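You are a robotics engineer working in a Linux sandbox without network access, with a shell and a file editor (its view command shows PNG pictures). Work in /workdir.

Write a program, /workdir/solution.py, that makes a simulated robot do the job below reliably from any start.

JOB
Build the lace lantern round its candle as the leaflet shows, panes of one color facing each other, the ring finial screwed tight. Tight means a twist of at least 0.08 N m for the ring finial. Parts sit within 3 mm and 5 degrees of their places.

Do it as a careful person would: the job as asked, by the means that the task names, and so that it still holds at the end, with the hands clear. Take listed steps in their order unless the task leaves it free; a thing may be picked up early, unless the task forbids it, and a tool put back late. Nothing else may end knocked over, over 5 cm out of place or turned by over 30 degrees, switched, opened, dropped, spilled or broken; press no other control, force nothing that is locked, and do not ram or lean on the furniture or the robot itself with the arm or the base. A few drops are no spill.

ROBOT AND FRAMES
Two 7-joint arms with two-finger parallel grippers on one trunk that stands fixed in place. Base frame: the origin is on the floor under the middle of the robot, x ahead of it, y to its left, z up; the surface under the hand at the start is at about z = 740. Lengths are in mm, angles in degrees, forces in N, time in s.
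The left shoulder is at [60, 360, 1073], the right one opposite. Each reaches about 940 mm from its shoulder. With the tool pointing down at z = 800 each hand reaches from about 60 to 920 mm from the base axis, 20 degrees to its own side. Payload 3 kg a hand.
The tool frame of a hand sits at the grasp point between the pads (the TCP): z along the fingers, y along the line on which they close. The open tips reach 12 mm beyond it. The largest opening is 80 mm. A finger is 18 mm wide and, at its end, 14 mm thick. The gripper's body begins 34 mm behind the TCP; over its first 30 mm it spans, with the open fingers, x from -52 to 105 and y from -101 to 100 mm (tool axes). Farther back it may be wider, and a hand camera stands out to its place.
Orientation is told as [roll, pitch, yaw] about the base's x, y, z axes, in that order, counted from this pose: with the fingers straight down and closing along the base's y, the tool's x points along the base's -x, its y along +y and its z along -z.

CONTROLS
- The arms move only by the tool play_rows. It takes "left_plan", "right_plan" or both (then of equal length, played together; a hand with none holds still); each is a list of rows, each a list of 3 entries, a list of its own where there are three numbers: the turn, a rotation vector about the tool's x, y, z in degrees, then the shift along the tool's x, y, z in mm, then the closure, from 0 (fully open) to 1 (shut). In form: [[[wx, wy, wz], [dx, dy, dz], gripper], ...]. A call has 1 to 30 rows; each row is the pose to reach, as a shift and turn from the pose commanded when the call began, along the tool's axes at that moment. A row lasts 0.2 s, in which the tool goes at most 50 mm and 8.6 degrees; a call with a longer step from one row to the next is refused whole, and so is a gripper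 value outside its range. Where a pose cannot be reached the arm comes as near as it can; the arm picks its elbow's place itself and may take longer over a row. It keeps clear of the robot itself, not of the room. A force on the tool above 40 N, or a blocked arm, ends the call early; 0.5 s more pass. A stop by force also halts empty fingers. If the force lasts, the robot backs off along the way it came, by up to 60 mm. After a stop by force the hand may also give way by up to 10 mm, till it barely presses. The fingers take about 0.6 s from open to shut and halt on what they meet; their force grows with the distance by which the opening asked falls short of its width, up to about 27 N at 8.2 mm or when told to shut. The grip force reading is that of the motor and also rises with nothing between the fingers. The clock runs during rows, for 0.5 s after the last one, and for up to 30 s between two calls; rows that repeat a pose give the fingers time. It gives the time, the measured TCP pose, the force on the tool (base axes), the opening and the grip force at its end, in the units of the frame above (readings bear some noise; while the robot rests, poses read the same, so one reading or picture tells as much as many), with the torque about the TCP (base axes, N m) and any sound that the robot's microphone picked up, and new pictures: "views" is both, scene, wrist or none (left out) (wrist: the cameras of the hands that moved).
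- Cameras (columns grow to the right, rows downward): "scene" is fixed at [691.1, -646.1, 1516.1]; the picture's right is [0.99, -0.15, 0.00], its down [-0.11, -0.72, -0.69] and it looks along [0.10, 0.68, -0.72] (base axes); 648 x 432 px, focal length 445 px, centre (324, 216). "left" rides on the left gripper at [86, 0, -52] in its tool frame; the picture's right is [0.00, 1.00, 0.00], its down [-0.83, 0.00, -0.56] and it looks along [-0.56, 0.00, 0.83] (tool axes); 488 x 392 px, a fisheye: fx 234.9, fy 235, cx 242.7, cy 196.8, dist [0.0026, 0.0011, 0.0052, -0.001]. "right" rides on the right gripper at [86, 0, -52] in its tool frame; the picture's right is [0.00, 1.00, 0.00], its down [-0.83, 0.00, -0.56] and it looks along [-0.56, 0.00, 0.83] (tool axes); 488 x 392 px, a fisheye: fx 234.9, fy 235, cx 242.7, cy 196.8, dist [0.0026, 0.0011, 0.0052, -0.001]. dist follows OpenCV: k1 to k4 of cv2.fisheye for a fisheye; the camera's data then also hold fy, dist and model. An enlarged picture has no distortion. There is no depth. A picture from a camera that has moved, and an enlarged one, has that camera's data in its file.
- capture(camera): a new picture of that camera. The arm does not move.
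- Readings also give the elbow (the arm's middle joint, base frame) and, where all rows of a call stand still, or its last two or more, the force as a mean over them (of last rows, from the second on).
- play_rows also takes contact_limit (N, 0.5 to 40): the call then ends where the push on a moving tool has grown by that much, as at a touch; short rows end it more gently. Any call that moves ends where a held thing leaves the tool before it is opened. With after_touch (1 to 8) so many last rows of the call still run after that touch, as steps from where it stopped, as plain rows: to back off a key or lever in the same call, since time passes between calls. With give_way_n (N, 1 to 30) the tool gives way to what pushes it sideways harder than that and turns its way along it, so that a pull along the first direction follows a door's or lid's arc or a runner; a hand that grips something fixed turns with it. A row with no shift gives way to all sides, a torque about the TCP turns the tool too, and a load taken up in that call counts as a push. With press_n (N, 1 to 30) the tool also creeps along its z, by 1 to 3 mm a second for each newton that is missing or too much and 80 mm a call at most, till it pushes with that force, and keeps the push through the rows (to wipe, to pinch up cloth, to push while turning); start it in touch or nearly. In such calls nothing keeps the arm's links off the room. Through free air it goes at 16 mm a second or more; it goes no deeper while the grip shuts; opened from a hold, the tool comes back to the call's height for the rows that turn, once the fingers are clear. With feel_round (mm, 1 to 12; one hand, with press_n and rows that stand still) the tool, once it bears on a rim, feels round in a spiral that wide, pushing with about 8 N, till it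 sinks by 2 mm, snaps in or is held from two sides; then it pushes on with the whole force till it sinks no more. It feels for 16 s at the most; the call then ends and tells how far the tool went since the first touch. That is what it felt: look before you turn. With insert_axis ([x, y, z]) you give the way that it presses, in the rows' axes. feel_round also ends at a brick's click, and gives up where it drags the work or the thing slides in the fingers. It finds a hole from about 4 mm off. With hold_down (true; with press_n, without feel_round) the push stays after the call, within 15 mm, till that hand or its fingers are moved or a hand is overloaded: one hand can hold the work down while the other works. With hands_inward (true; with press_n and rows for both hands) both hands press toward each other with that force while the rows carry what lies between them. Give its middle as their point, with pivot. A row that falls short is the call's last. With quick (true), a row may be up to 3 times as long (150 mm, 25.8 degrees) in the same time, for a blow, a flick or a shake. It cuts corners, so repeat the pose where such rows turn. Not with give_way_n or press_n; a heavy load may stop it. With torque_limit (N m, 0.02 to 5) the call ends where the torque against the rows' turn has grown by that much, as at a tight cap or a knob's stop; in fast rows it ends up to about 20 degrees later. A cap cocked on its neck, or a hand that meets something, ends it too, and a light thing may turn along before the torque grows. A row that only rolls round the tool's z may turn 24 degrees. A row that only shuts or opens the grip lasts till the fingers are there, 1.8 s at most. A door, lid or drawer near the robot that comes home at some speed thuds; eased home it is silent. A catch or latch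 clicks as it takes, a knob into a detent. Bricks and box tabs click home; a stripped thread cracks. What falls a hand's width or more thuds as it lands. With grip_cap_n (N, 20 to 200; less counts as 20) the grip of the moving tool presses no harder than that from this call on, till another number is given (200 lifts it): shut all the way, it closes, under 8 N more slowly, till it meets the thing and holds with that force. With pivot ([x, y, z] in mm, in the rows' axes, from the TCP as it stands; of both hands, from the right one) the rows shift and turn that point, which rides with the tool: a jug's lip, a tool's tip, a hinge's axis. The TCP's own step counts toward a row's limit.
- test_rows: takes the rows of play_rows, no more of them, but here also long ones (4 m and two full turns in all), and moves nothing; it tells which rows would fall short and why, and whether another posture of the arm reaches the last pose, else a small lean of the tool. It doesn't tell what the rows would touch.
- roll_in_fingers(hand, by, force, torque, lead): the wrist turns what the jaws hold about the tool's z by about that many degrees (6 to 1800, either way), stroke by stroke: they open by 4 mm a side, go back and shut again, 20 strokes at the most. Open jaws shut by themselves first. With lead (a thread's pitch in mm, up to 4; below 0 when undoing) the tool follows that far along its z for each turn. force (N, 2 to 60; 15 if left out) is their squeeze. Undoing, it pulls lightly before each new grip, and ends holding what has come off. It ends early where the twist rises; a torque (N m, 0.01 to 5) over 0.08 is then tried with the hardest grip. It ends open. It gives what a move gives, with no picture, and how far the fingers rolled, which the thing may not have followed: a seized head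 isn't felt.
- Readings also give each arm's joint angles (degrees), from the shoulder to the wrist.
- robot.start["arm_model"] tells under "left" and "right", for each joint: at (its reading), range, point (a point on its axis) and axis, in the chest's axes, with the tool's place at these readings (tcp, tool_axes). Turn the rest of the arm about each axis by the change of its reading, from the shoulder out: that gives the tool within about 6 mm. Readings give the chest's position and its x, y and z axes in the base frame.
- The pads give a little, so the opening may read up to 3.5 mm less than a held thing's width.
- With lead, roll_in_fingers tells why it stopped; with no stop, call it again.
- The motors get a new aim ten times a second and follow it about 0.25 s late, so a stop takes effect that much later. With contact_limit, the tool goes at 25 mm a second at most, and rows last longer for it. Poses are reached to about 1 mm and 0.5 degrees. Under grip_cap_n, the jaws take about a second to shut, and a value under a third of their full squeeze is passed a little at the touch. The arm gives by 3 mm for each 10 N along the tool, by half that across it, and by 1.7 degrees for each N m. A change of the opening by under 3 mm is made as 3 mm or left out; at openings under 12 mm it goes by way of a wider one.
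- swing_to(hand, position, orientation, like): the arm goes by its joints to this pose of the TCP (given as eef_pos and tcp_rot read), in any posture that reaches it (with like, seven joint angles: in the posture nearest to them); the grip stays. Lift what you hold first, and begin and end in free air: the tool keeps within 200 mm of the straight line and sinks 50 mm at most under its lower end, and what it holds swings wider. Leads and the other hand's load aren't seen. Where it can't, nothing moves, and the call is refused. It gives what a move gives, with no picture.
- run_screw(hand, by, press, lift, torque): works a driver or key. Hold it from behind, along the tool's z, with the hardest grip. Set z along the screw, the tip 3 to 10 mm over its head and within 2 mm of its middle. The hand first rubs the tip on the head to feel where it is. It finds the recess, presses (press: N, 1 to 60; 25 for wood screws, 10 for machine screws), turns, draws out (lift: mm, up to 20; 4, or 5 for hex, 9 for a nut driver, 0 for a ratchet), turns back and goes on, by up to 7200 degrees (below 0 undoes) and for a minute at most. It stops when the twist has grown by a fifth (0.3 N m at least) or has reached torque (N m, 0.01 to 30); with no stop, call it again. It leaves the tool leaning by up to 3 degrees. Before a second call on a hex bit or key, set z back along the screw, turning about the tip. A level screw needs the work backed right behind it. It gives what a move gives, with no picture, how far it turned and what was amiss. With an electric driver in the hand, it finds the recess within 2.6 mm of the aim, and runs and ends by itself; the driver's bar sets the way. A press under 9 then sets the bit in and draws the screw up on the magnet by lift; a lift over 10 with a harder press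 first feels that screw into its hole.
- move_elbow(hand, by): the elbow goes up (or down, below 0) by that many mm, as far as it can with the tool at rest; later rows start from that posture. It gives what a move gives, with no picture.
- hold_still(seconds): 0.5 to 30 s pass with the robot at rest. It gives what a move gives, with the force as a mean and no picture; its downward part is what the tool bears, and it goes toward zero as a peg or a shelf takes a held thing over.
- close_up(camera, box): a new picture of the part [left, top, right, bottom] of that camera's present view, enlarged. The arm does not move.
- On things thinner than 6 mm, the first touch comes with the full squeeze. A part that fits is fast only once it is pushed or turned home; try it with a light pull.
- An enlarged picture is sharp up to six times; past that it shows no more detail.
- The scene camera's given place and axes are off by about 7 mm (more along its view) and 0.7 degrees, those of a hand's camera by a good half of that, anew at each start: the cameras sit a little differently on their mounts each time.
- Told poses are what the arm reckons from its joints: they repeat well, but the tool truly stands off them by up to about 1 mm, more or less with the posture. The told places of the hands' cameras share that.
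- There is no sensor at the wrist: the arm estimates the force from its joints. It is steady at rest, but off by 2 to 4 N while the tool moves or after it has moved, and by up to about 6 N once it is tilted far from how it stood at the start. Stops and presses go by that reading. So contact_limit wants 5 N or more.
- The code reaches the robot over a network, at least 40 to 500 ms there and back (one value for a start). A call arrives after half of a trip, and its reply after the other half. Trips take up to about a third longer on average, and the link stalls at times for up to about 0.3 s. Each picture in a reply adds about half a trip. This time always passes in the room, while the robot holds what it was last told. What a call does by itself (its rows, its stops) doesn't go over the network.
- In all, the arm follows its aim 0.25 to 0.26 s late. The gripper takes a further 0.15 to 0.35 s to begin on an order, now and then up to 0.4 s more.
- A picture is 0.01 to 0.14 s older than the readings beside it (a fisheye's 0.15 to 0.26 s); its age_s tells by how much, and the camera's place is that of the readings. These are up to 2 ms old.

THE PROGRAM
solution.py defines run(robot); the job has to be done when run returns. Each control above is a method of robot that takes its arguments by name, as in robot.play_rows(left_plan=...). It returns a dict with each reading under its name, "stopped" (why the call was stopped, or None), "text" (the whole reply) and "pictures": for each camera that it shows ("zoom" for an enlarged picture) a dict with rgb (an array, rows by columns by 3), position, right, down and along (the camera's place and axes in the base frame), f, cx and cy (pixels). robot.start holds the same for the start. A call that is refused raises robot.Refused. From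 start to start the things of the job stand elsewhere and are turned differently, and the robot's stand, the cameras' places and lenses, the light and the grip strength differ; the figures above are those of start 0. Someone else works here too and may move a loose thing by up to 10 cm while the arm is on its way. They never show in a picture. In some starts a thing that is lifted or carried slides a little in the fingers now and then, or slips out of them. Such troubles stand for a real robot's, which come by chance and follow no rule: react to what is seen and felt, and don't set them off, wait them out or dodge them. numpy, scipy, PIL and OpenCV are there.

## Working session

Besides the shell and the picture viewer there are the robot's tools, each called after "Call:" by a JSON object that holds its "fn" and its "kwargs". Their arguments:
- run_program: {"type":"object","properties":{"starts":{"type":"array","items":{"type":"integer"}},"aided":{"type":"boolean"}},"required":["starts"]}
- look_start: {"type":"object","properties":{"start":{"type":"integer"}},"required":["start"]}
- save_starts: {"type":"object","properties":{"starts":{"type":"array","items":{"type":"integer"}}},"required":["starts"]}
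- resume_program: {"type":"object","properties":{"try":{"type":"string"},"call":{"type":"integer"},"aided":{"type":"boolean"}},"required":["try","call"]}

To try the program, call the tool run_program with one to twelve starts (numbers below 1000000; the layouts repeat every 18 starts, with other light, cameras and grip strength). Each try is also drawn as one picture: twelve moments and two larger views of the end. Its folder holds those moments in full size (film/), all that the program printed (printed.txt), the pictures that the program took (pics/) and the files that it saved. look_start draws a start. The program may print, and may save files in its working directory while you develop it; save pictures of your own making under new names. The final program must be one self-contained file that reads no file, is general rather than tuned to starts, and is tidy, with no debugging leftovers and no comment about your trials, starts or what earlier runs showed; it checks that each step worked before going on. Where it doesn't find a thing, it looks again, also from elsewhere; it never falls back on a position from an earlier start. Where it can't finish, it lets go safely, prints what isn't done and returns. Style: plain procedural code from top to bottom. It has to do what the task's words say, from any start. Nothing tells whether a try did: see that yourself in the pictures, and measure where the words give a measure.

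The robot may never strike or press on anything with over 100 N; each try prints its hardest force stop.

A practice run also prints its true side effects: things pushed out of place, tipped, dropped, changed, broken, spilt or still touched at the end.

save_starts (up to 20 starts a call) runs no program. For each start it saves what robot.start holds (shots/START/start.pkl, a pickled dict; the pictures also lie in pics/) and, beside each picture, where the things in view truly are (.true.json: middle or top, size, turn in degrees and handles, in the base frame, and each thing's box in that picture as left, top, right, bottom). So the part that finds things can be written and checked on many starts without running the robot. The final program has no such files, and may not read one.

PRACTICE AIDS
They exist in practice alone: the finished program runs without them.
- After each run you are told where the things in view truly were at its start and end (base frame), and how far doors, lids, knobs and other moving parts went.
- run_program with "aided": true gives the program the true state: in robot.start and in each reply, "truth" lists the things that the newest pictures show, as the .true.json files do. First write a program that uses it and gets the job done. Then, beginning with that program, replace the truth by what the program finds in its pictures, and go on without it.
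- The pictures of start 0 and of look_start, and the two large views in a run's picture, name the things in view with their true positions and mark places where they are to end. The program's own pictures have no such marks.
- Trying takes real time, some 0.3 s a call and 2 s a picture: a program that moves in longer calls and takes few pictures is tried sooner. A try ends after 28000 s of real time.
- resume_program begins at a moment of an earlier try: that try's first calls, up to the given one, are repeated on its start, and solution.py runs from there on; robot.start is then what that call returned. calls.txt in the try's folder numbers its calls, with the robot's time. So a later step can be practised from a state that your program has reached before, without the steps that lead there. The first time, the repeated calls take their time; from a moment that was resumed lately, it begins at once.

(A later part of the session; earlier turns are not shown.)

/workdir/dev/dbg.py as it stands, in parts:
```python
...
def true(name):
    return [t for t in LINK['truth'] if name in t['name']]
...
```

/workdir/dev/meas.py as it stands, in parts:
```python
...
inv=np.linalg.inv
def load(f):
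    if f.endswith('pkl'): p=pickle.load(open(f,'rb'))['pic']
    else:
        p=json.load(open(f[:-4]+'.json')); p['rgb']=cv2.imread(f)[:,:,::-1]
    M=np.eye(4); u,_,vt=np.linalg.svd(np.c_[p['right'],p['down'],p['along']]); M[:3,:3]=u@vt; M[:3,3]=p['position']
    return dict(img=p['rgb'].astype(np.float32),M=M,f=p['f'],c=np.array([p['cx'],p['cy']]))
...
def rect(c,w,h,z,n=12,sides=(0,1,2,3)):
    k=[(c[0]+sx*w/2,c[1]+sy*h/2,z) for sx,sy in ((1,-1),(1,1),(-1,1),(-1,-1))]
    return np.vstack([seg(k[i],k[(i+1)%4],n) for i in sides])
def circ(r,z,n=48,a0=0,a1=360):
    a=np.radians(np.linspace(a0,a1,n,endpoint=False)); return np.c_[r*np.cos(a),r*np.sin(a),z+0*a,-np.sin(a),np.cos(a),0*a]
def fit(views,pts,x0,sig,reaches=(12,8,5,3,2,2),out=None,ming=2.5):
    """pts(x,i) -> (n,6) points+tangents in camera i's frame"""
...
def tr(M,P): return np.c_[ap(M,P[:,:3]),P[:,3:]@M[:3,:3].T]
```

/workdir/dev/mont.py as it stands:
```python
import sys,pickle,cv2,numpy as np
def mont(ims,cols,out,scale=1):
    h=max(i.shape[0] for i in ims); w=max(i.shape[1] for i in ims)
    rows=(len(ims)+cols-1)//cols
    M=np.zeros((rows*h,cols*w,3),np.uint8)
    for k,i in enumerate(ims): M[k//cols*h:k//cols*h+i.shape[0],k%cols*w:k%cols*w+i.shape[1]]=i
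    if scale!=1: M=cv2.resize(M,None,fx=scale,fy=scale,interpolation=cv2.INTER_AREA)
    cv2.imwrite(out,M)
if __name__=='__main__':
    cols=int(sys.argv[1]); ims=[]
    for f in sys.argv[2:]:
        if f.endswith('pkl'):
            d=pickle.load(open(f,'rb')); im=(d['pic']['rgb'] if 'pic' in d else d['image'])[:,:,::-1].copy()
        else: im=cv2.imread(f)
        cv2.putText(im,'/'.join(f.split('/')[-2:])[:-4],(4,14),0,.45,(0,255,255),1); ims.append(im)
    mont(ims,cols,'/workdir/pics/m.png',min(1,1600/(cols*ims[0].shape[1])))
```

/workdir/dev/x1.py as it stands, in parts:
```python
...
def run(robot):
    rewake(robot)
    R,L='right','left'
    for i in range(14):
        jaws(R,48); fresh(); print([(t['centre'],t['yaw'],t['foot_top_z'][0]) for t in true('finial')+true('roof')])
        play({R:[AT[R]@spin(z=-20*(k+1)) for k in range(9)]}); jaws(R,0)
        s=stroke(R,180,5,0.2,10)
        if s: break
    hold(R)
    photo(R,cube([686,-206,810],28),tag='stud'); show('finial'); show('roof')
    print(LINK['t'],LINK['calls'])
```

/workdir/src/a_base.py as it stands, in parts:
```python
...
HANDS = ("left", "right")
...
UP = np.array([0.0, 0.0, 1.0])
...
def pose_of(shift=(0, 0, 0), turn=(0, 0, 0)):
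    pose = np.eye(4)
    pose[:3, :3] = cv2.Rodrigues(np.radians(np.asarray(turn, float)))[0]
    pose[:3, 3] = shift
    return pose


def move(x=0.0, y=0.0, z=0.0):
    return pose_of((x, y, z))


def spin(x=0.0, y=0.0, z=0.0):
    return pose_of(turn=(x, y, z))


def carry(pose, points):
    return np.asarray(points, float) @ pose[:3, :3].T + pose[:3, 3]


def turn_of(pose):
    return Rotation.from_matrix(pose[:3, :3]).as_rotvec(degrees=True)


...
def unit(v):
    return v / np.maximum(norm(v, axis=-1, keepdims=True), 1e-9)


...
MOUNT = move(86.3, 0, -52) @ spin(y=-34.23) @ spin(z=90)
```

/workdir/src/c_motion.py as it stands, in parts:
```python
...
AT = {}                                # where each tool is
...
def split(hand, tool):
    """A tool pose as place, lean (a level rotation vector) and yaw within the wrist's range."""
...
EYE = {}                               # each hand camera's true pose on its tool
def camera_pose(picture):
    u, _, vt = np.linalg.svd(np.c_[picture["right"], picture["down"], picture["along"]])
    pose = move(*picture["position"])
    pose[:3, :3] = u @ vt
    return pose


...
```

Call:
{"fn": "resume_program", "kwargs": {"try": "014_start0", "call": 24, "aided": true}}

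```text
start 0: the program ran to its end; ended at 102 s after 37 calls; force stops 0; side effects: ln finial is still touched; picture: runs/017_start0/film.png
truly, at the start (base frame, mm): lantern plinth middle [769.0, -31.0, 750.0], turned -68.0 degrees; candle socket middle [878.0, -217.0, 755.0], turned -27.0 degrees; votive candle middle [789.0, 136.0, 764.0], turned 160.0 degrees; grooved post middle [796.0, 253.0, 814.0], turned -89.0 degrees; grooved post middle [744.0, 252.0, 814.0], turned -89.0 degrees; grooved post middle [692.0, 251.0, 814.0], turned -89.0 degrees; grooved post middle [640.0, 250.0, 814.0], turned -89.0 degrees; pink lace pane middle [765.0, -337.0, 799.0], turned -104.0 degrees; teal lace pane middle [715.0, -325.0, 799.0], turned -104.0 degrees; teal lace pane middle [816.0, -349.0, 799.0], turned -104.0 degrees; pink lace pane middle [866.0, -362.0, 799.0], turned -104.0 degrees; crown frame middle [639.0, 104.0, 749.0], turned -74.0 degrees; lantern roof middle [686.0, -206.0, 770.0], turned -82.0 degrees; ring finial middle [607.0, -38.0, 747.0], turned -113.0 degrees; post stand middle [718.0, 252.0, 751.0], turned 1.0 degrees; pane stand middle [793.0, -344.0, 750.0], turned -14.0 degrees
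truly, at the end (base frame, mm): lantern plinth middle [769.0, -31.0, 750.0], turned -68.0 degrees; candle socket middle [878.0, -217.0, 755.0], turned -27.0 degrees; votive candle middle [789.0, 136.0, 764.0], turned 160.0 degrees; grooved post middle [796.0, 253.0, 814.0], turned -89.0 degrees; grooved post middle [744.0, 252.0, 814.0], turned -89.0 degrees; grooved post middle [692.0, 251.0, 814.0], turned -89.0 degrees; grooved post middle [640.0, 250.0, 814.0], turned -89.0 degrees; pink lace pane middle [765.0, -337.0, 799.0], turned -104.0 degrees; teal lace pane middle [715.0, -325.0, 799.0], turned -104.0 degrees; teal lace pane middle [816.0, -349.0, 799.0], turned -104.0 degrees; pink lace pane middle [866.0, -362.0, 799.0], turned -104.0 degrees; crown frame middle [639.0, 104.0, 749.0], turned -74.0 degrees; lantern roof middle [684.0, -206.0, 771.0], turned -111.0 degrees; ring finial middle [684.0, -206.0, 818.0], turned -131.0 degrees; pane stand middle [793.0, -344.0, 750.0], turned -14.0 degrees; post stand middle [718.0, 252.0, 751.0], turned 1.0 degrees
[([684.0, -206.0, 820.0], -110.0, 798.0), ([684.0, -206.0, 770.0], -82.0, 740.0)]
stroke 180 z [ 685.17 -206.17  834.89] turned 180.0 F [-0.4, 0.2, 3.7] M [0.07, -0.05, 0.08] dt 4.2 None []
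[([685.0, -204.0, 819.0], 70.0, 798.0), ([685.0, -204.0, 770.0], -92.0, 740.0)]
stroke 180 z [ 686.07 -206.37  833.49] turned -180.0 F [-1.6, -1.3, 6.8] M [0.07, 0.01, 0.08] dt 6.2 None []
[([685.0, -206.0, 819.0], -110.0, 797.0), ([685.0, -206.0, 770.0], -97.0, 740.0)]
stroke 180 z [ 685.37 -205.87  831.49] turned -180.0 F [-1.6, -0.8, 6.7] M [0.0, 0.05, 0.06] dt 4.2 None []
[([685.0, -204.0, 818.0], 70.0, 797.0), ([685.0, -204.0, 770.0], -106.0, 740.0)]
stroke 180 z [ 685.27 -206.47  829.89] turned -180.0 F [-0.1, 0.5, 5.0] M [-0.04, 0.15, 0.15] dt 5.0 None []
[([684.0, -207.0, 818.0], -111.0, 796.0), ([684.0, -207.0, 770.0], -112.0, 740.0)]
stroke 180 z [ 685.47 -205.97  828.49] turned 21.0 F [-0.3, -0.4, 2.2] M [0.09, -0.02, 0.08] dt 1.3 stopped in row 3 (right hand): the torque grew by the amount asked; the commanded pose is now the measured one []
   still [-0.1, -0.3, 1.5] [0.09, -0.01, 0.08]
    ring finial [684.0, -206.0, 818.0] -131.0 0 [796.0, 840.0]
    lantern roof [684.0, -206.0, 771.0] -111.0 0 [740.0, 801.0]
101.2 35
```

```bash
cd /workdir; cat > dev/lay.py <<'EOF'
import json,glob,numpy as np,pickle
def truth(s):
    T=[]
    for f in glob.glob(f'/workdir/shots/{s}/pics/*.true.json'):
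        for t in json.load(open(f))['things']:
            if not any(t['name']==u['name'] and t['centre']==u['centre'] for u in T): T.append(t)
    return T
if __name__=='__main__':
  for s in range(18):
    T=truth(s); o=f'{s:2d} '
    for k,n in (('plinth','pl'),('socket','so'),('votive','ca'),('finial','fi'),('crown','fr'),('roof','ro')):
        t=[t for t in T if k in t['name']]
        if not t: o+=n+' ? '; continue
        x,y,_=t[0]['centre']; d=np.hypot(x-60,abs(y)-360); o+=f'{n}({x:3.0f},{y:4.0f}){d:4.0f} '
    for k,n in (('lace pane','pa'),('grooved','po')):
        t=[t['centre'] for t in T if k in t['name']]; d=[np.hypot(x-60,abs(y)-360) for x,y,_ in t]
        st=[t for t in T if (n=='pa' and 'pane stand' in t['name']) or (n=='po' and 'post stand' in t['name'])][0]
        o+=f"{n}{len(t)} ({st['centre'][0]:3.0f},{st['centre'][1]:4.0f},{st['yaw']:3.0f}) {max(d):4.0f} "
    l=[t for t in T if 'leaflet' in t['name'] and 'lantern' in t['name']]
    print(o, [(t['centre'][:2],t['yaw']) for t in l])
EOF
python3 dev/lay.py
cat > dev/col.py <<'EOF'
import sys; sys.path.insert(0,'/workdir/dev')
exec(open('/workdir/src/a_base.py').read()); import pickle,glob
np.set_printoptions(precision=2,suppress=True,linewidth=200)
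P={'plinth':[(0,42,20),(42,0,20),(-42,0,20),(0,-42,20)],'crown':[(0,42,18),(42,0,18),(-42,0,18),(0,-42,18)],'votive':[(6,0,48),(-6,0,48),(0,6,48)],'roof':[(30,0,22),(-30,0,22),(0,30,22),(0,-30,22)],'post stand':[(90,18,22),(-90,18,22),(90,-18,22),(-90,-18,22)],'socket':[(0,0,20)]}
R={k:[] for k in P}; M=[]
for f in sorted(glob.glob('/workdir/runs/007*/v*survey*.pkl')):
    v=pickle.load(open(f,'rb')); im=cv2.GaussianBlur(v['image'].astype('f4'),(0,0),1)+3; L=np.log(im); ch=np.dstack([L[...,0]-L[...,1],L[...,2]-L[...,1]])
    c=ch[150:350,100:400].reshape(-1,2); m=(c[:,1]-c[:,0]>.12)&(c[:,0]>-.5); mat=np.median(c[m],0); lum=np.median(L[150:350,100:400,1].ravel()[m]); M.append([*mat,np.exp(lum),m.mean(),*np.std(c[m],0)])
    for k in P:
        for t in v['truth']:
            if k in t['name']:
                q=carry(inv(v['tool']@MOUNT)@move(*t['centre'][:2],740)@spin(z=t['yaw']),P[k]); u=(v['f']*q[:,:2]/q[:,2:]+v['centre']).round().astype(int)
                for a,b in u:
                    if 0<=a<488 and 0<=b<340: R[k].append([*(ch[b,a]-mat),L[b,a,1]-lum])
print(np.array(M))
for k in R: print(k,len(R[k]),np.percentile(R[k],[5,25,50,75,95],axis=0).T.tolist().__repr__()[:0],*[np.percentile(np.array(R[k])[:,i],[5,25,50,75,95]) for i in range(3)])
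EOF
python3 dev/col.py
```

```text
 0 pl(769, -31) 782 so(878,-217) 830 ca(789, 136) 763 fi(607, -38) 635 fr(639, 104) 633 ro(686,-206) 645 pa4 (793,-344,-14)  806 po4 (718, 252,  1)  744  []
 1 pl(782, -78) 775 so(847,-219) 800 ca(900, 195) 856 fi(812, 114) 791 fr(639,  34) 664 ro(692,-282) 637 pa4 (771,-413, 13)  785 po4 (632, 159,-21)  684  []
 2 pl(791,-119) 770 so(879,-254) 826 ca(810, 133) 784 fi(603,-126) 591 fr(639,  34) 664 ro(686,-275) 632 pa4 (787,-413,  5)  803 po4 (697, 218,  6)  727  []
[[ -0.09   0.19  89.08   0.65   0.02   0.02]
 [ -0.06   0.21 129.55   0.59   0.06   0.04]
 [ -0.04   0.18  81.41   0.55   0.02   0.02]
 [ -0.07   0.21 136.01   0.59   0.05   0.04]
 [ -0.01   0.15  90.01   0.48   0.01   0.01]
 [ -0.06   0.18 106.53   0.58   0.05   0.04]
 [ -0.05   0.17  87.29   0.56   0.01   0.02]
 [ -0.05   0.17 117.24   0.57   0.05   0.03]
 [ -0.04   0.2   90.87   0.62   0.02   0.02]
 [ -0.06   0.17 126.87   0.58   0.05   0.04]
 [ -0.07   0.16 110.32   0.65   0.03   0.02]
 [ -0.09   0.19 141.24   0.54   0.05   0.04]
 [ -0.05   0.18  84.6    0.68   0.02   0.02]
 [ -0.07   0.19 123.94   0.59   0.06   0.04]
 [ -0.08   0.22  80.5    0.62   0.02   0.02]
 [ -0.11   0.22 123.27   0.55   0.05   0.05]
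 [ -0.05   0.18  77.4    0.62   0.02   0.02]
 [ -0.07   0.2   94.36   0.58   0.05   0.04]
 [ -0.05   0.18  88.75   0.53   0.02   0.02]
 [ -0.06   0.2  102.44   0.58   0.05   0.04]
 [ -0.06   0.19  93.04   0.65   0.02   0.02]
 [ -0.14   0.24 122.96   0.62   0.05   0.05]
 [ -0.08   0.2   99.97   0.59   0.02   0.02]
 [ -0.04   0.19 125.06   0.59   0.06   0.04]]
plinth 96  [0.38 0.42 0.44 0.46 0.49] [-0.67 -0.64 -0.61 -0.58 -0.55] [-0.06  0.1   0.27  0.44  0.58]
crown 75  [0.39 0.42 0.44 0.46 0.5 ] [-0.62 -0.59 -0.56 -0.54 -0.48] [-0.09  0.03  0.27  0.34  0.4 ]
votive 33  [0.14 0.21 0.23 0.24 0.25] [-0.82 -0.81 -0.79 -0.78 -0.74] [0.53 0.74 0.76 0.78 0.8 ]
roof 63  [-1.19 -1.15 -1.09 -0.81 -0.61] [-0.19 -0.18 -0.17 -0.16 -0.14] [0.31 0.43 0.54 0.66 0.84]
post stand 48  [0.1  0.23 0.26 0.28 0.31] [-0.57 -0.53 -0.49 -0.41 -0.23] [0.43 0.55 0.62 0.69 0.86]
socket 18  [0.48 0.52 0.55 0.57 0.63] [-2.92 -2.56 -2.03 -1.86 -1.71] [-0.32 -0.18 -0.15 -0.01  0.13]Traceback (most recent call last):
  File "/workdir/dev/lay.py", line 17, in <module>
    st=[t for t in T if (n=='pa' and 'pane stand' in t['name']) or (n=='po' and 'post stand' in t['name'])][0]
       ~~~~~~~~~~~~~~~~~~~~~~~~~~~~~~~~~~~~~~~~~~~~~~~~~~~~~~~~~~~~~~~~~~~~~~~~~~~~~~~~~~~~~~~~~~~~~~~~~~~~^^^
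IndexError: list index out of range
```

```bash
cd /workdir; python3 - <<'EOF'
s=open('dev/lay.py').read()
s=s.replace("in t['name'])][0]","in t['name'])]\n        if not st or not d: continue\n        st=st[0]")
s=s.replace("    for f in glob.glob(f'/workdir/shots/{s}/pics/*.true.json'):\n        for t in json.load(open(f))['things']:","    L=[json.load(open(f))['things'] for f in glob.glob(f'/workdir/shots/{s}/pics/*.true.json')]+[pickle.load(open(f,'rb'))['truth'] for f in glob.glob(f'/workdir/runs/007_start{s+18}/v*survey*')]\n    for l in L:\n        for t in l:")
open('dev/lay.py','w').write(s)
EOF
python3 dev/lay.py
cat > dev/m4.py <<'EOF'
from meas import *
MOUNT=T([86.3,0,-52])@T(rv=(0,-34.23,0))@T(rv=(0,0,90))
def load2(f):
    v=pickle.load(open(f,'rb')); return dict(img=v['image'].astype('f4'),M=v['tool']@MOUNT,f=v['f'],c=v['centre']+.5,tool=v['tool'])
V=[load(f) for f in sorted(glob.glob('../runs/003_start0/z00[56]*.pkl'))]
def model(x,k):
    zb,ze,zt,b,zs=x[6:]
    L=[rect((0,0),100,100,zb,20,(0,1,3)),rect((0,0),100,100,9,20,(2,)),rect((0,0),b,b,zt,14),rect((0,0),b,b,ze,14,(2,))]
    if k: L.append(circ(2.2,61,16))
    return np.vstack(L)
f=lambda x,k: tr(inv(V[k]['M'])@T([686,-206,740],[0,0,8])@T(x[:3],x[3:6]),model(x,k))
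best=None
for dx in (-4,-2,0,2,4):
  for dy in (-4,-2,0,2,4):
    pass
x=fit(V,f,[0,0,0,0,0,0,10,38,52,24,0],[9,9,9,.3,.3,1,1,3,3,.1,1],reaches=(30,20,14,9,5,3,2,2),out='../pics/m.png'); print(x)
EOF
cd dev; python3 m4.py
```

```text
 0 pl(769, -31) 782 so(878,-217) 830 ca(789, 136) 763 fi(607, -38) 635 fr(639, 104) 633 ro(686,-206) 645 pa4 (793,-344,-14)  806 po4 (718, 252,  1)  744  []
 1 pl(782, -78) 775 so(847,-219) 800 ca(900, 195) 856 fi(812, 114) 791 fr(639,  34) 664 ro(692,-282) 637 pa4 (771,-413, 13)  785 po4 (632, 159,-21)  684  []
 2 pl(791,-119) 770 so(879,-254) 826 ca(810, 133) 784 fi(603,-126) 591 fr(639,  34) 664 ro(686,-275) 632 pa4 (787,-413,  5)  803 po4 (697, 218,  6)  727  []
 3 pl(767,-117) 748 so(851,-227) 802 ca(792, 133) 766 fi(610,-173) 581 fr(663,  42) 682 ro(693,-276) 639 pa4 (806,-404, 36)  807 po4 (664, 153, 25)  697  []
 4 pl(800,-132) 774 so(874,-278) 818 ca(790,  99) 775 fi(632,-142) 612 fr(635,  57) 650 ro(686,-256) 635 pa4 (783,-415,  8)  799 po4 (676, 188,  5)  713  []
 5 pl(780,  19) 797 so(922,-137) 890 ca(786, 236) 737 fi(611, -30) 642 fr(647, 168) 618 ro(701, -84) 698 pa4 (837,-278,-21)  850 po4 (671, 345,  6)  689  []
 6 pl(752, -44) 761 so(838,-146) 807 ca(780, 257) 727 fi(794, 130) 769 fr(639, 104) 633 ro(672,-175) 639 pa4 (821,-333,-14)  834 po4 (657, 206,-12)  695  []
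 7 pl(758, -46) 765 so(822,-157) 789 ca(823, 190) 782 fi(596, -26) 632 fr(652,  80) 655 ro(692,-211) 649 pa4 (769,-344, 11)  784 po4 (662, 293,-24)  680  []
 8 pl(756,   1) 783 so(814,-153) 782 ca(757, 220) 711 fi(581, -14) 625 fr(610, 148) 589 ro(627,-116) 617 pa4 (733,-309, 11)  750 po4 (651, 318, 19)  665  []
 9 pl(769, -80) 762 so(882,-280) 826 ca(862, 236) 812 fi(603, -65) 618 fr(657,  51) 672 ro(685,-259) 633 pa4 (769,-415, 11)  784 po4 (688, 207, 50)  685  []
10 pl(789, -11) 808 so(863,-146) 831 ca(828, 213) 782 fi(607, -68) 620 fr(672, 120) 657 ro(713,-175) 679 pa4 (815,-326, -4)  831 po4 (653, 270, 28)  664  []
11 pl(781, -76) 775 so(877,-278) 821 ca(931, 212) 883 fi(605,-138) 588 fr(639,  34) 664 ro(656,-276) 602 pa5 (790,-414, -3)  807 po4 (690, 151, -8)  741  []
12 pl(737,  57) 742 so(847, -30) 853 ca(762, 306) 704 fi(613,  32) 643 fr(640, 243) 592 ro(665, -81) 666 pa4 (787,-201,  7)  820 po4 (668, 379, 14)  685  []
13 pl(742,  91) 733 so(886,-106) 864 ca(568,  38) 601 fi(831, -34) 837 fr(603, 210) 563 ro(654, -88) 653 po4 (647, 358, 13)  662  []
14 pl(749,-198) 708 so(937,-360) 877 ca(730, 214) 686 fi(881,-265) 826 fr(640, -44) 660 ro(692,-353) 632  []
15 pl(746,  39) 757 so(781,-114) 762 ca(831, 189) 790 fi(585, -67) 601 fr(603, 140) 586 ro(656,-176) 624 pa4 (796,-290, 47)  798 po4 (619, 332,-17)  635  []
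16 pl(730,  21) 751 so(844,-195) 801 ca(735, 335) 675 fi(573, -59) 595 fr(601, 132) 587 ro(656,-176) 624 pa4 (733,-309, 11)  750 po4 (627, 236, 17)  649  []
17 pl(755,  26) 771 so(854, -84) 841 ca(598,  45) 623 fi(637, -22) 669 fr(639, 175) 608 ro(692,-141) 669  []
n 188 mad px 0.186
[ 2.8  -4.51 -0.05 -1.33  1.88 -0.13  8.74 36.86 50.92 24.94  0.  ]
```

View /workdir/pics/m.png

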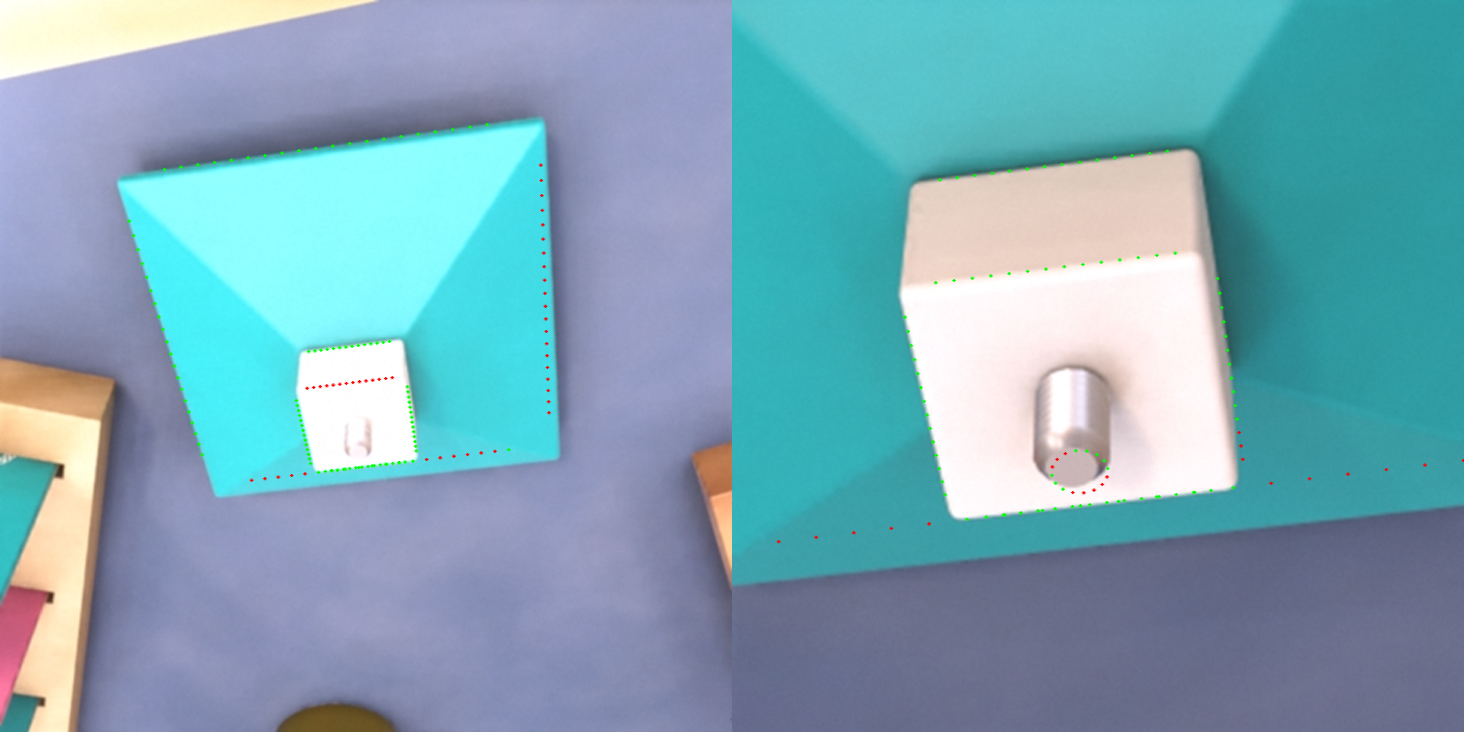

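```bash
cd /workdir; cat > src/b_models.py <<'EOF'


# ---------------------------------------------------------------- shapes
# A model holds edge samples (point, tangent, radius of a round outline) and convex solids.

def line(a, b, radius=0.0, step=3.0):
    a, b = np.array(a, float), np.array(b, float)
    count = max(1, int((norm(b - a) - 1) / step))
    along = 0.5 + (np.arange(count) - (count - 1) / 2) * step / norm(b - a)
    return np.c_[a + along[:, None] * (b - a), np.tile(unit(b - a), (count, 1)), np.full(count, radius)]


def oblong(half_x, half_y, z, x=0.0, y=0.0):
    return np.array([[x + i * half_x, y + j * half_y, z] for i, j in ((1, 1), (-1, 1), (-1, -1), (1, -1))], float)


def disc(radius, z, count=16):
    angle = np.arange(count) * 2 * np.pi / count
    return np.c_[radius * np.cos(angle), radius * np.sin(angle), np.full(count, z)]


def loop(corners, step=3.0):
    return np.vstack([line(a, b, step=step) for a, b in zip(corners, np.roll(corners, -1, 0))])


def rungs(lower, upper, step=3.0):
    return np.vstack([line(a, b, step=step) for a, b in zip(lower, upper)])


def circle(radius, z, count=40, tube=0.0):
    points = disc(radius, z, count)
    return np.c_[points, unit(np.cross(UP, points)), np.full(count, tube)]


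def flanks(radius, low, high):
    return np.vstack([line((0, 0, low), (0, 0, high), side * radius, 1.5) for side in (1, -1)])


def block(x, y, z):
    return np.array(list(itertools.product(x, y, z)), float)


def drum(radius, low, high):
    return np.r_[disc(radius, low), disc(radius, high)]


def cage(half_x, half_y, low, high):
    lower, upper = oblong(half_x, half_y, low), oblong(half_x, half_y, high)
    return np.r_[loop(lower), loop(upper), rungs(lower, upper)]


def placed(pose, edges):
    return np.c_[carry(pose, edges[:, :3]), edges[:, 3:6] @ pose[:3, :3].T, edges[:, 6]]


def model(edges, solids, **more):
    faces = [np.unique(ConvexHull(corners).equations.round(4), axis=0) for corners in solids]
    return dict(more, edges=np.vstack(edges), faces=faces, corners=np.vstack(solids))


QUARTERS = [spin(z=90 * k) for k in range(4)]
POCKETS = oblong(42, 42, 20)


def plinth_model():
    return model([cage(59, 59, 0, 20), circle(24.5, 20)] + [loop(oblong(9.3, 9.3, 20, x, y)) for x, y, _ in POCKETS],
                 [block((-59, 59), (-59, 59), (0, 20))], period=90, colour="brown",
                 spots=np.r_[oblong(54, 20, 20), oblong(20, 54, 20), disc(34, 20, 8), oblong(54, 54, 20)])


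def socket_model():
    return model([circle(24, 30), circle(20, 30), circle(24, 0), flanks(24, 0, 30)], [drum(24, 0, 30)],
                 period=0, colour="gold", spots=np.r_[disc(21, 30, 8), disc(10, 30, 4)])


def candle_model():
    return model([circle(18.3, 47.2), circle(18.3, 0.3), flanks(18.35, 0, 47)], [drum(18.3, 0, 47.2)],
                 period=0, colour="yellow", spots=np.r_[disc(13, 48, 8), disc(8, 20, 4)])


def post_model():
    notch = np.array([[9, -9], [9, -2.7], [5, -2.7], [5, 2.7], [9, 2.7]])
    section = np.vstack([carry(quarter, np.c_[notch, np.zeros(5)]) for quarter in QUARTERS])
    lips = section[abs(section).max(1) > 8]
    return model([loop(section, 1.5), loop(section + 136 * UP, 1.5), rungs(lips, lips + 136 * UP, 6)],
                 [block((-9, 9), (-9, 9), (0, 136))], period=90, colour="white",
                 spots=np.r_[oblong(5.5, 5.5, 136), oblong(2, 2, 136), oblong(5, 5, 110), oblong(5, 5, 80)])


def pane_model(colour):
    return model([cage(2, 36.5, 0, 109)], [block((-2, 2), (-36.5, 36.5), (0, 109))], period=180, colour=colour,
                 spots=np.r_[block([0], np.linspace(-33, 33, 7), [107]), block([0], (-33, 33), (95, 80))])


def frame_model():
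    bars = [carry(quarter, block((27, 57), (-57, 57), (0, 18))) for quarter in QUARTERS]
    return model([cage(57, 57, 0, 18), cage(27, 27, 0, 18)], bars, period=90, colour="brown",
                 spots=np.r_[oblong(52, 20, 18), oblong(20, 52, 18), oblong(33, 33, 18), oblong(52, 52, 18)])


def roof_model(eave=11.0, neck=37.5, top=52.0, half=12.0):
    eaves, shoulders = oblong(50, 50, eave), oblong(half, half, neck)
    return model([loop(oblong(50, 50, 9)), loop(eaves), rungs(eaves, shoulders), cage(half, half, neck, top)],
                 [np.r_[oblong(50, 50, 9), eaves, shoulders], block((-half, half), (-half, half), (neck, top)),
                  block((-26.5, 26.5), (-26.5, 26.5), (0, 9)), drum(3, top, 61)],
                 period=90, colour="teal", spots=np.r_[oblong(44, 44, 15), oblong(44, 15, 15), oblong(15, 44, 15)])


def finial_model(hub=12.0, middle=26.0, bend=13.8, wire=2.9):
    ring = move(z=middle) @ spin(x=90)
    rims = [placed(ring, circle(bend, 0, 28, side * wire)) for side in (1, -1)]
    arcs = [carry(ring @ spin(z=30 * k) @ move(bend) @ spin(x=90), drum(wire - 0.3, -3.5, 3.5)) for k in range(12)]
    return model(rims + [circle(10, 0, 24), circle(10, hub, 24), flanks(10, 0, hub)], [drum(10, 0, hub)] + arcs,
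                 period=180, colour="gold", spots=np.r_[carry(ring, disc(bend, 0, 10)), disc(5, 6, 4)])


def stand_model(length, breadth, height):
    return model([cage(length / 2, breadth / 2, 0, height)],
                 [block((-length / 2, length / 2), (-breadth / 2, breadth / 2), (0, height))], period=180, colour="tan",
                 spots=block(np.linspace(-0.46, 0.46, 5) * length, (-0.42 * breadth, 0.42 * breadth), [height]))


def finger_model(opening):
    """The borders between the black pads and the white fingers, and what of the hand hides things."""
    edges, solids = [], [block((-33, 33), (-101, 101), (-105, -33))]
    for side in (1, -1):
        pose = np.diag([1.0, side, 1, 1]) @ move(y=opening / 2)
        edges += [placed(pose, line((8.58, 9.49, 8), (8.75, 9.41, -5), step=0.7)),
                  placed(pose, line((7, 8.11, -5), (-7, 8.0, -5.06), step=0.7))]
        solids += [carry(pose, block((-9, 9), (0, 14), (-5, 12))),
                   carry(pose, np.r_[block((-9, 9), (8, 15), [-5]), block((-10.5, 10.5), (12, 27), (-20, -34))])]
    return model(edges, solids)


MODELS = {"plinth": plinth_model(), "socket": socket_model(), "candle": candle_model(), "post": post_model(),
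          "teal": pane_model("teal"), "pink": pane_model("pink"), "frame": frame_model(), "roof": roof_model(),
          "finial": finial_model(), "poststand": stand_model(200, 52, 22), "panestand": stand_model(196, 94, 20)}


def kind(name):
    return name.split()[0]


def shape(name):
    return MODELS[kind(name)]


def corners(name, pose):
    return carry(pose, shape(name)["corners"])
EOF
cat > src/d_vision.py <<'EOF'


# ---------------------------------------------------------------- seeing edges

WORLD = {}                             # the pose of each thing found
TINT = {}                              # the mat's colour in each hand's camera
TABLE = 740.0


def eye_of(view):
    return view["tool"] @ EYE[view["hand"]]


def project(view, points):
    seen = carry(inv(eye_of(view)), points)
    return view["f"] * seen[..., :2] / np.maximum(seen[..., 2:], 1.0) + view["centre"]


def rays(view, pixels):
    return np.c_[(pixels - view["centre"]) / view["f"], np.ones(len(pixels))] @ eye_of(view)[:3, :3].T


def within(view, pixels, border=4):
    return ((pixels > border) & (pixels < np.array(view["image"].shape[1::-1]) - 1 - border)).all(-1)


def hidden(points, eye, solid, pose, grown):
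    """Which points the solids of a model, grown by so much, hide from the eye."""
    points, eye = carry(inv(pose), points), carry(inv(pose), eye)
    result = np.zeros(len(points), bool)
    for faces in solid["faces"]:
        near = points @ faces[:, :3].T + faces[:, 3] - grown
        slope = (eye - points) @ faces[:, :3].T + 1e-9
        enter = np.where(slope < 0, -near / slope, 0).max(1).clip(0)
        result |= enter < np.where(slope > 0, -near / slope, 1).min(1).clip(None, 1)
    return result


def screens(view, *but):
    """What may stand between the camera and a thing: the hand and all else that is known."""
    if "fingers" not in view:
        view["fingers"] = finger_model(view["width"])
    return [(view["fingers"], view["tool"])] + [(shape(n), pose) for n, pose in WORLD.items() if n not in but]


def outline(view, solid, pose, others):
    """The edge samples of a model that the view shows: points, pixels and normals in the picture."""
    edges, eye = placed(pose, solid["edges"]), eye_of(view)[:3, 3]
    points, tangents, radius = edges[:, :3], edges[:, 3:6], edges[:, 6:]
    toward = eye - points
    across = toward - tangents * (toward * tangents).sum(1, keepdims=True)
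    sine = np.clip(radius / norm(across, axis=1, keepdims=True), -0.9, 0.9)
    points = points + radius * (sine * unit(across) + np.sqrt(1 - sine ** 2) * np.cross(tangents, unit(across)))
    keep = within(view, project(view, points)) & (norm(across, axis=1) > 0.2 * norm(toward, axis=1))
    keep &= (points - eye) @ eye_of(view)[:3, 2] > 20
    for other, place, grown in [(solid, pose, -0.25)] + [(other, place, 1.0) for other, place in others]:
        keep[keep] = ~hidden(points[keep], eye, other, place, grown)
    pixels = project(view, points[keep])
    along = unit(project(view, points[keep] + 0.1 * tangents[keep]) - pixels)
    return points[keep], pixels, np.c_[along[:, 1], -along[:, 0]]


def nearest_edges(view, pixels, normals, reach):
    """For each pixel the clearest edge within reach along its normal, and whether there is one."""
    steps = np.arange(-np.ceil(reach.max()) - 3, np.ceil(reach.max()) + 3.1, 0.5)
    along, profile = np.c_[-normals[:, 1], normals[:, 0]], 0
    for k in (-2, -1, 0, 1, 2):
        at = (pixels[:, None] + steps[:, None] * normals[:, None] + k * along[:, None]).astype(np.float32)
        profile = profile + cv2.remap(view["image"], at, None, cv2.INTER_CUBIC, borderMode=cv2.BORDER_REPLICATE) / 5
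    slope = 2 * norm(gaussian_filter1d(profile, 1.4, axis=1, order=1), axis=2)
    peak = (slope >= np.roll(slope, 1, 1)) & (slope > np.roll(slope, -1, 1)) & (abs(steps) <= reach[:, None])
    worth = peak * (slope > 2.5) * slope / (slope + 15) * np.exp(-(steps / reach[:, None]) ** 2)
    best, row = worth.argmax(1).clip(1, len(steps) - 2), np.arange(len(pixels))
    before, at, after = slope[row, best - 1], slope[row, best], slope[row, best + 1]
    offset = steps[best] + 0.25 * np.clip((before - after) / np.minimum(before - 2 * at + after, -1e-6), -2, 2)
    return pixels + offset[:, None] * normals, worth[row, best] > 0


def sightings(view, solid, pose, others, reach):
    """A row for each edge sample in view: point, normal and offset of the plane it is seen in, noise, found."""
    points, pixels, normals = outline(view, solid, pose, others)
    if not len(points):
        return np.zeros((0, 9))
    eye = eye_of(view)[:3, 3]
    pixel = (points - eye) @ eye_of(view)[:3, 2] / view["f"]
    seen, found = nearest_edges(view, pixels, normals, np.clip(reach / pixel, 1.5 + reach / 2, 25))
    planes = unit(np.cross(rays(view, seen), rays(view, seen + np.c_[-normals[:, 1], normals[:, 0]])))
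    return np.c_[points, planes, planes @ eye, np.hypot(0.25 * pixel, 0.15), found]


def fit(views, solid, pose, spread, but=None, pivot=None, start=None, reaches=(2.5, 1.6, 1.0, 0.6, 0.6)):
    """Draws a model onto the edges in the views; gives its pose and the share of its edges that were found.

    It may shift along and turn about the axes of pivot by about spread. Things not in but may hide it.
    """
    pivot = move(*pose[:3, 3]) if pivot is None else pivot
    prior, pose, share = pose, pose if start is None else start, 0.0
    for reach in reaches:
        rows = np.vstack([sightings(v, solid, pose, [] if but is None else screens(v, *but), reach) for v in views])
        count, rows = len(rows), rows[rows[:, 8] > 0]
        if len(rows) < 12:
            return pose, 0.0
        own, planes, noise = carry(inv(pose), rows[:, :3]), rows[:, 3:6], rows[:, 7]
        for _ in range(4):
            points = carry(pose, own)
            error = (points * planes).sum(1) - rows[:, 6]
            weight = min(1, 20 / len(rows)) / noise ** 2 / (1 + (error / (noise + reach / 5)) ** 2) ** 2
            levers = np.cross(points - pivot[:3, 3], planes) * np.pi / 180
            slopes = np.c_[planes @ pivot[:3, :3], levers @ pivot[:3, :3]]
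            moved = inv(pivot) @ pose @ inv(prior) @ pivot
            stiffness = 1 / np.square(spread)
            step = np.linalg.solve(slopes.T * weight @ slopes + np.diag(stiffness),
                                   -slopes.T @ (weight * error) - stiffness * np.r_[moved[:3, 3], turn_of(moved)])
            pose = pivot @ pose_of(step[:3], step[3:]) @ inv(pivot) @ pose
        share = (abs(error) < 2.5 * noise).sum() / count
    return pose, share


def edge_maps(view, shrink):
    """How clearly an edge runs through each pixel of the shrunk picture, for eight directions."""
    if ("edges", shrink) not in view:
        image = cv2.resize(view["image"], None, fx=1 / shrink, fy=1 / shrink, interpolation=cv2.INTER_AREA)
        dx, dy = cv2.Sobel(image, -1, 1, 0) / 8, cv2.Sobel(image, -1, 0, 1) / 8
        slopes = np.array([norm(dx * np.cos(a) + dy * np.sin(a), axis=2) for a in np.arange(8) * np.pi / 8], "f4")
        clear = np.maximum(slopes - 1.5 * np.roll(slopes, 4, 0) - 1, 0)
        view["edges", shrink] = np.array([cv2.GaussianBlur(c / (c + 8), (0, 0), 0.6) for c in clear])
    return view["edges", shrink]


def match(view, solid, pose, others, moves, grain):
    """How well the model's edges meet the picture's after each of these small moves; grain is their spacing."""
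    points, _, normals = outline(view, solid, pose, others)
    if len(points) < 12:
        return np.zeros(len(moves))
    skip = len(points) // 150 + 1
    points, normals = points[::skip], normals[::skip]
    pixel = np.median((points - eye_of(view)[:3, 3]) @ eye_of(view)[:3, 2]) / view["f"]
    shrink = int(np.clip(round(0.6 * grain / pixel), 1, 10))
    maps = edge_maps(view, shrink)
    direction = np.round(np.arctan2(normals[:, 1], normals[:, 0]) * 8 / np.pi).astype(int) % 8
    moved = points @ moves[:, :3, :3].transpose(0, 2, 1) + moves[:, None, :3, 3]
    at = ((project(view, moved) + 0.5) / shrink).astype(int).clip(0, np.array(maps.shape[:0:-1]) - 1)
    return maps[direction, at[..., 1], at[..., 0]].mean(1)


def nudges(pivot, *ranges):
    """All combinations of three shifts along and three turns about the axes of pivot, as moves."""
    grid = np.array(list(itertools.product(*ranges)), float)
    moves = np.tile(np.eye(4), (len(grid), 1, 1))
    moves[:, :3, :3], moves[:, :3, 3] = Rotation.from_rotvec(grid[:, 3:], degrees=True).as_matrix(), grid[:, :3]
    return pivot @ moves @ inv(pivot)


def span(half, step):
    return np.arange(-(half // step), half // step + 1) * step


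def calibrate(hand):
    """Finds how the camera truly sits on the hand from where it sees the open fingers."""
    views = [photo(hand, carry(AT[hand], block((-9, 9), (side * 40, side * 58), (-8, 12))), 18) for side in (1, -1)]
    tool, fingers = AT[hand], dict(finger_model(80), faces=[])
    moves = nudges(tool @ MOUNT, span(10, 1), span(10, 1), span(10, 2), [0], [0], [0])
    worth = sum(match(view, fingers, tool, [], moves, 1.0) for view in views)
    tries = [fit(views, fingers, tool, (4, 4, 4, 0.4, 0.4, 0.4), pivot=tool @ MOUNT, start=moves[k] @ tool,
                 reaches=(1.2, 0.8, 0.5, 0.4)) for k in np.argsort(-worth)[:4]]
    seen, share = max(tries, key=lambda result: result[1])
    if share > 0.6:
        EYE[hand] = inv(seen) @ tool @ MOUNT
    return share > 0.6
EOF
cat > dev/off.py <<'EOF'
import sys,pickle,glob,time
sys.path.insert(0,'/workdir/dev')
for _f in sorted(glob.glob('/workdir/src/*.py')): exec(compile(open(_f).read(),_f,'exec'))
from mont import mont
np.set_printoptions(precision=2,suppress=True,linewidth=200)
EYE.update(left=MOUNT,right=MOUNT)
def load(f):
    v=pickle.load(open(glob.glob(f)[0],'rb'))
    if 'pic' in v:
        p=v['pic']; return dict(image=p['rgb'].astype('f4'),f=p['f'],hand='right',tool=camera_pose(p)@inv(MOUNT),centre=np.array([p['cx'],p['cy']])-.5,width=80)
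    v['image']=v['image'].astype('f4'); return v
def draw(v,items,k=1.5,text=None):
    im=cv2.resize(v['image'][:,:,::-1].astype('uint8'),None,fx=k,fy=k,interpolation=cv2.INTER_CUBIC)
    for solid,pose,others in items:
        r=sightings(v,solid,pose,others,.6)
        e=(r[:,:3]*r[:,3:6]).sum(1)-r[:,6]
        for u,ok in zip(project(v,r[:,:3]),(r[:,8]>0)&(abs(e)<2.5*r[:,7])):
            cv2.circle(im,tuple((((u+.5)*k-.5)*16).astype(int)),14,(0,255,0) if ok else (0,0,255),-1,cv2.LINE_AA,4)
    if text: cv2.putText(im,text,(4,14),0,.5,(0,255,255),1)
    return im
def tpose(t): return move(t['centre'][0],t['centre'][1],t['foot_top_z'][0])@spin(z=t['yaw'])
def show(p): return np.r_[p[:3,3],turn_of(p)]
def replay(views):
    global photo
    L=list(views)
    def photo(hand,*a,**k):
        v=L.pop(0); AT[hand]=v['tool']; return v
EOF
cat > dev/t1.py <<'EOF'
exec(open('/workdir/dev/off.py').read())
ims=[]; OUT={}
for s in range(18,30):
  for h in HANDS:
    F=sorted(glob.glob(f'/workdir/runs/007_start{s}/v*finger_{h}*')); V=[load(f) for f in F]
    EYE[h]=MOUNT; AT[h]=V[0]['tool']; replay(V[:2]); t=time.time(); ok=calibrate(h); dt=time.time()-t
    fm=dict(finger_model(14),faces=[]); p,q=fit([V[2]],fm,V[2]['tool'],(2,2,2,.01,.01,.01),pivot=V[2]['tool'])
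    S=load(f'/workdir/runs/007_start{s}/v*survey_{h}*'); t=[t for t in S['truth'] if 'plinth' in t['name']][0]; P=tpose(t)
    mv=nudges(move(*P[:3,3]),span(8,1),span(8,1),[0],[0],[0],[0]); k=match(S,MODELS['plinth'],P,[],mv,1).argmax()
    p2,q2=fit([S],MODELS['plinth'],P,(9,9,.05,.05,.05,3),start=mv[k]@P)
    print(s,h[0],ok,round(dt,1),show(inv(MOUNT)@EYE[h]),'narrow',show(inv(V[2]['tool'])@p)[:3],round(q,2),'plinth',(p2-P)[:2,3],round(q2,2))
    OUT[s,h]=EYE[h]
    if s<21: ims+=[draw(v,[(dict(finger_model(80),faces=[]),v['tool'],[])],.8) for v in V[:2]]
mont(ims,4,'/workdir/pics/m.png'); pickle.dump(OUT,open('/workdir/dev/eyes.pkl','wb'))
EOF
python3 dev/t1.py
```

```text
18 l True 0.1 [ 0.96 -0.93  2.14  0.08  0.16  0.38] narrow [ 0.16 -0.01 -0.07] 1.0 plinth [0.07 2.71] 0.93
18 r True 0.1 [ 0.63  3.54  1.33 -0.04  0.2   0.29] narrow [-0.34 -0.07  0.28] 1.0 plinth [0.57 0.87] 0.88
19 l True 0.1 [ 0.23 -0.78 -3.78  0.   -0.18 -0.38] narrow [-0.16  0.19  0.11] 1.0 plinth [-1.39 -1.11] 0.98
19 r True 0.1 [ 6.01 -3.08  4.15  0.05  0.22  0.04] narrow [ 0.2   0.02 -0.09] 1.0 plinth [-2.64 -1.64] 0.88
20 l True 0.1 [-2.59 -1.5  -1.69  0.03 -0.19 -0.19] narrow [-0.92  0.07  0.62] 1.0 plinth [-0.83  1.63] 0.92
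20 r True 0.1 [ 1.05  4.15 -0.65 -0.07 -0.01 -0.26] narrow [-0.81  0.07  0.64] 1.0 plinth [-0.41 -1.34] 0.97
21 l True 0.1 [-2.81  0.34  2.03  0.12 -0.09 -0.07] narrow [-1.01  0.19  0.65] 1.0 plinth [ 1.85 -2.24] 0.97
21 r True 0.1 [-3.48  0.88 -3.15 -0.11 -0.04  0.06] narrow [ 0.38 -0.15 -0.2 ] 1.0 plinth [-3.67  2.42] 1.0
22 l True 0.1 [ 2.02  0.75  4.36 -0.07 -0.12 -0.2 ] narrow [-0.57 -0.06  0.4 ] 1.0 plinth [-1.61  3.14] 0.95
22 r True 0.1 [ 1.14 -4.1   2.1   0.09 -0.24 -0.49] narrow [-0.85 -0.08  0.53] 1.0 plinth [1.98 1.08] 0.93
23 l True 0.1 [-1.48  2.19  3.71 -0.02 -0.17 -0.2 ] narrow [ 0.73  0.08 -0.51] 1.0 plinth [-0.6   0.19] 0.97
23 r True 0.1 [ 5.13 -1.29 -1.87  0.03  0.26  0.18] narrow [-1.28 -0.13  0.84] 1.0 plinth [3.   1.43] 1.0
24 l True 0.1 [ 0.57  1.37  0.26 -0.06  0.01 -0.02] narrow [-0.29  0.06  0.26] 1.0 plinth [-4.08 -0.  ] 0.91
24 r True 0.1 [ 1.78 -0.69 -4.76 -0.    0.2   0.3 ] narrow [-0.8  -0.12  0.59] 1.0 plinth [-1.47  3.45] 0.88
25 l True 0.1 [ 3.82 -1.09  2.81 -0.03  0.07 -0.01] narrow [ 0.97  0.14 -0.57] 1.0 plinth [-2.55 -0.83] 0.98
25 r True 0.1 [ 3.24 -3.63 -0.3   0.07  0.22  0.22] narrow [-0.22 -0.08  0.16] 1.0 plinth [0.22 0.87] 0.98
26 l True 0.1 [ 1.09  0.64  0.02 -0.04 -0.1  -0.24] narrow [-0.83  0.02  0.52] 1.0 plinth [-0.85 -1.76] 0.88
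26 r True 0.1 [-3.91  2.36  1.02  0.    0.    0.21] narrow [-0.74 -0.13  0.57] 1.0 plinth [0.79 2.98] 0.99
27 l True 0.1 [ 2.79  3.86  2.42 -0.04 -0.07 -0.03] narrow [ 0.26 -0.25 -0.19] 1.0 plinth [0.93 4.24] 0.83
27 r True 0.1 [ 2.11 -0.77  6.15  0.09  0.26  0.25] narrow [ 0.77  0.03 -0.45] 1.0 plinth [1.   0.89] 0.9
28 l True 0.1 [-3.33  1.89  0.19 -0.02 -0.24 -0.25] narrow [-0.51  0.08  0.23] 1.0 plinth [ 0.48 -0.21] 0.88
28 r True 0.1 [ 2.45 -2.64 -7.08  0.05 -0.05 -0.15] narrow [-1.2  -0.21  0.87] 1.0 plinth [1.15 3.16] 0.98
29 l True 0.1 [-2.25  0.59  7.43  0.06  0.05  0.28] narrow [-0.17 -0.07  0.14] 1.0 plinth [1.08 1.57] 0.97
29 r True 0.1 [-3.24 -1.11  4.26 -0.05 -0.03  0.08] narrow [-0.03 -0.14  0.07] 1.0 plinth [-3.14 -0.07] 0.98
```

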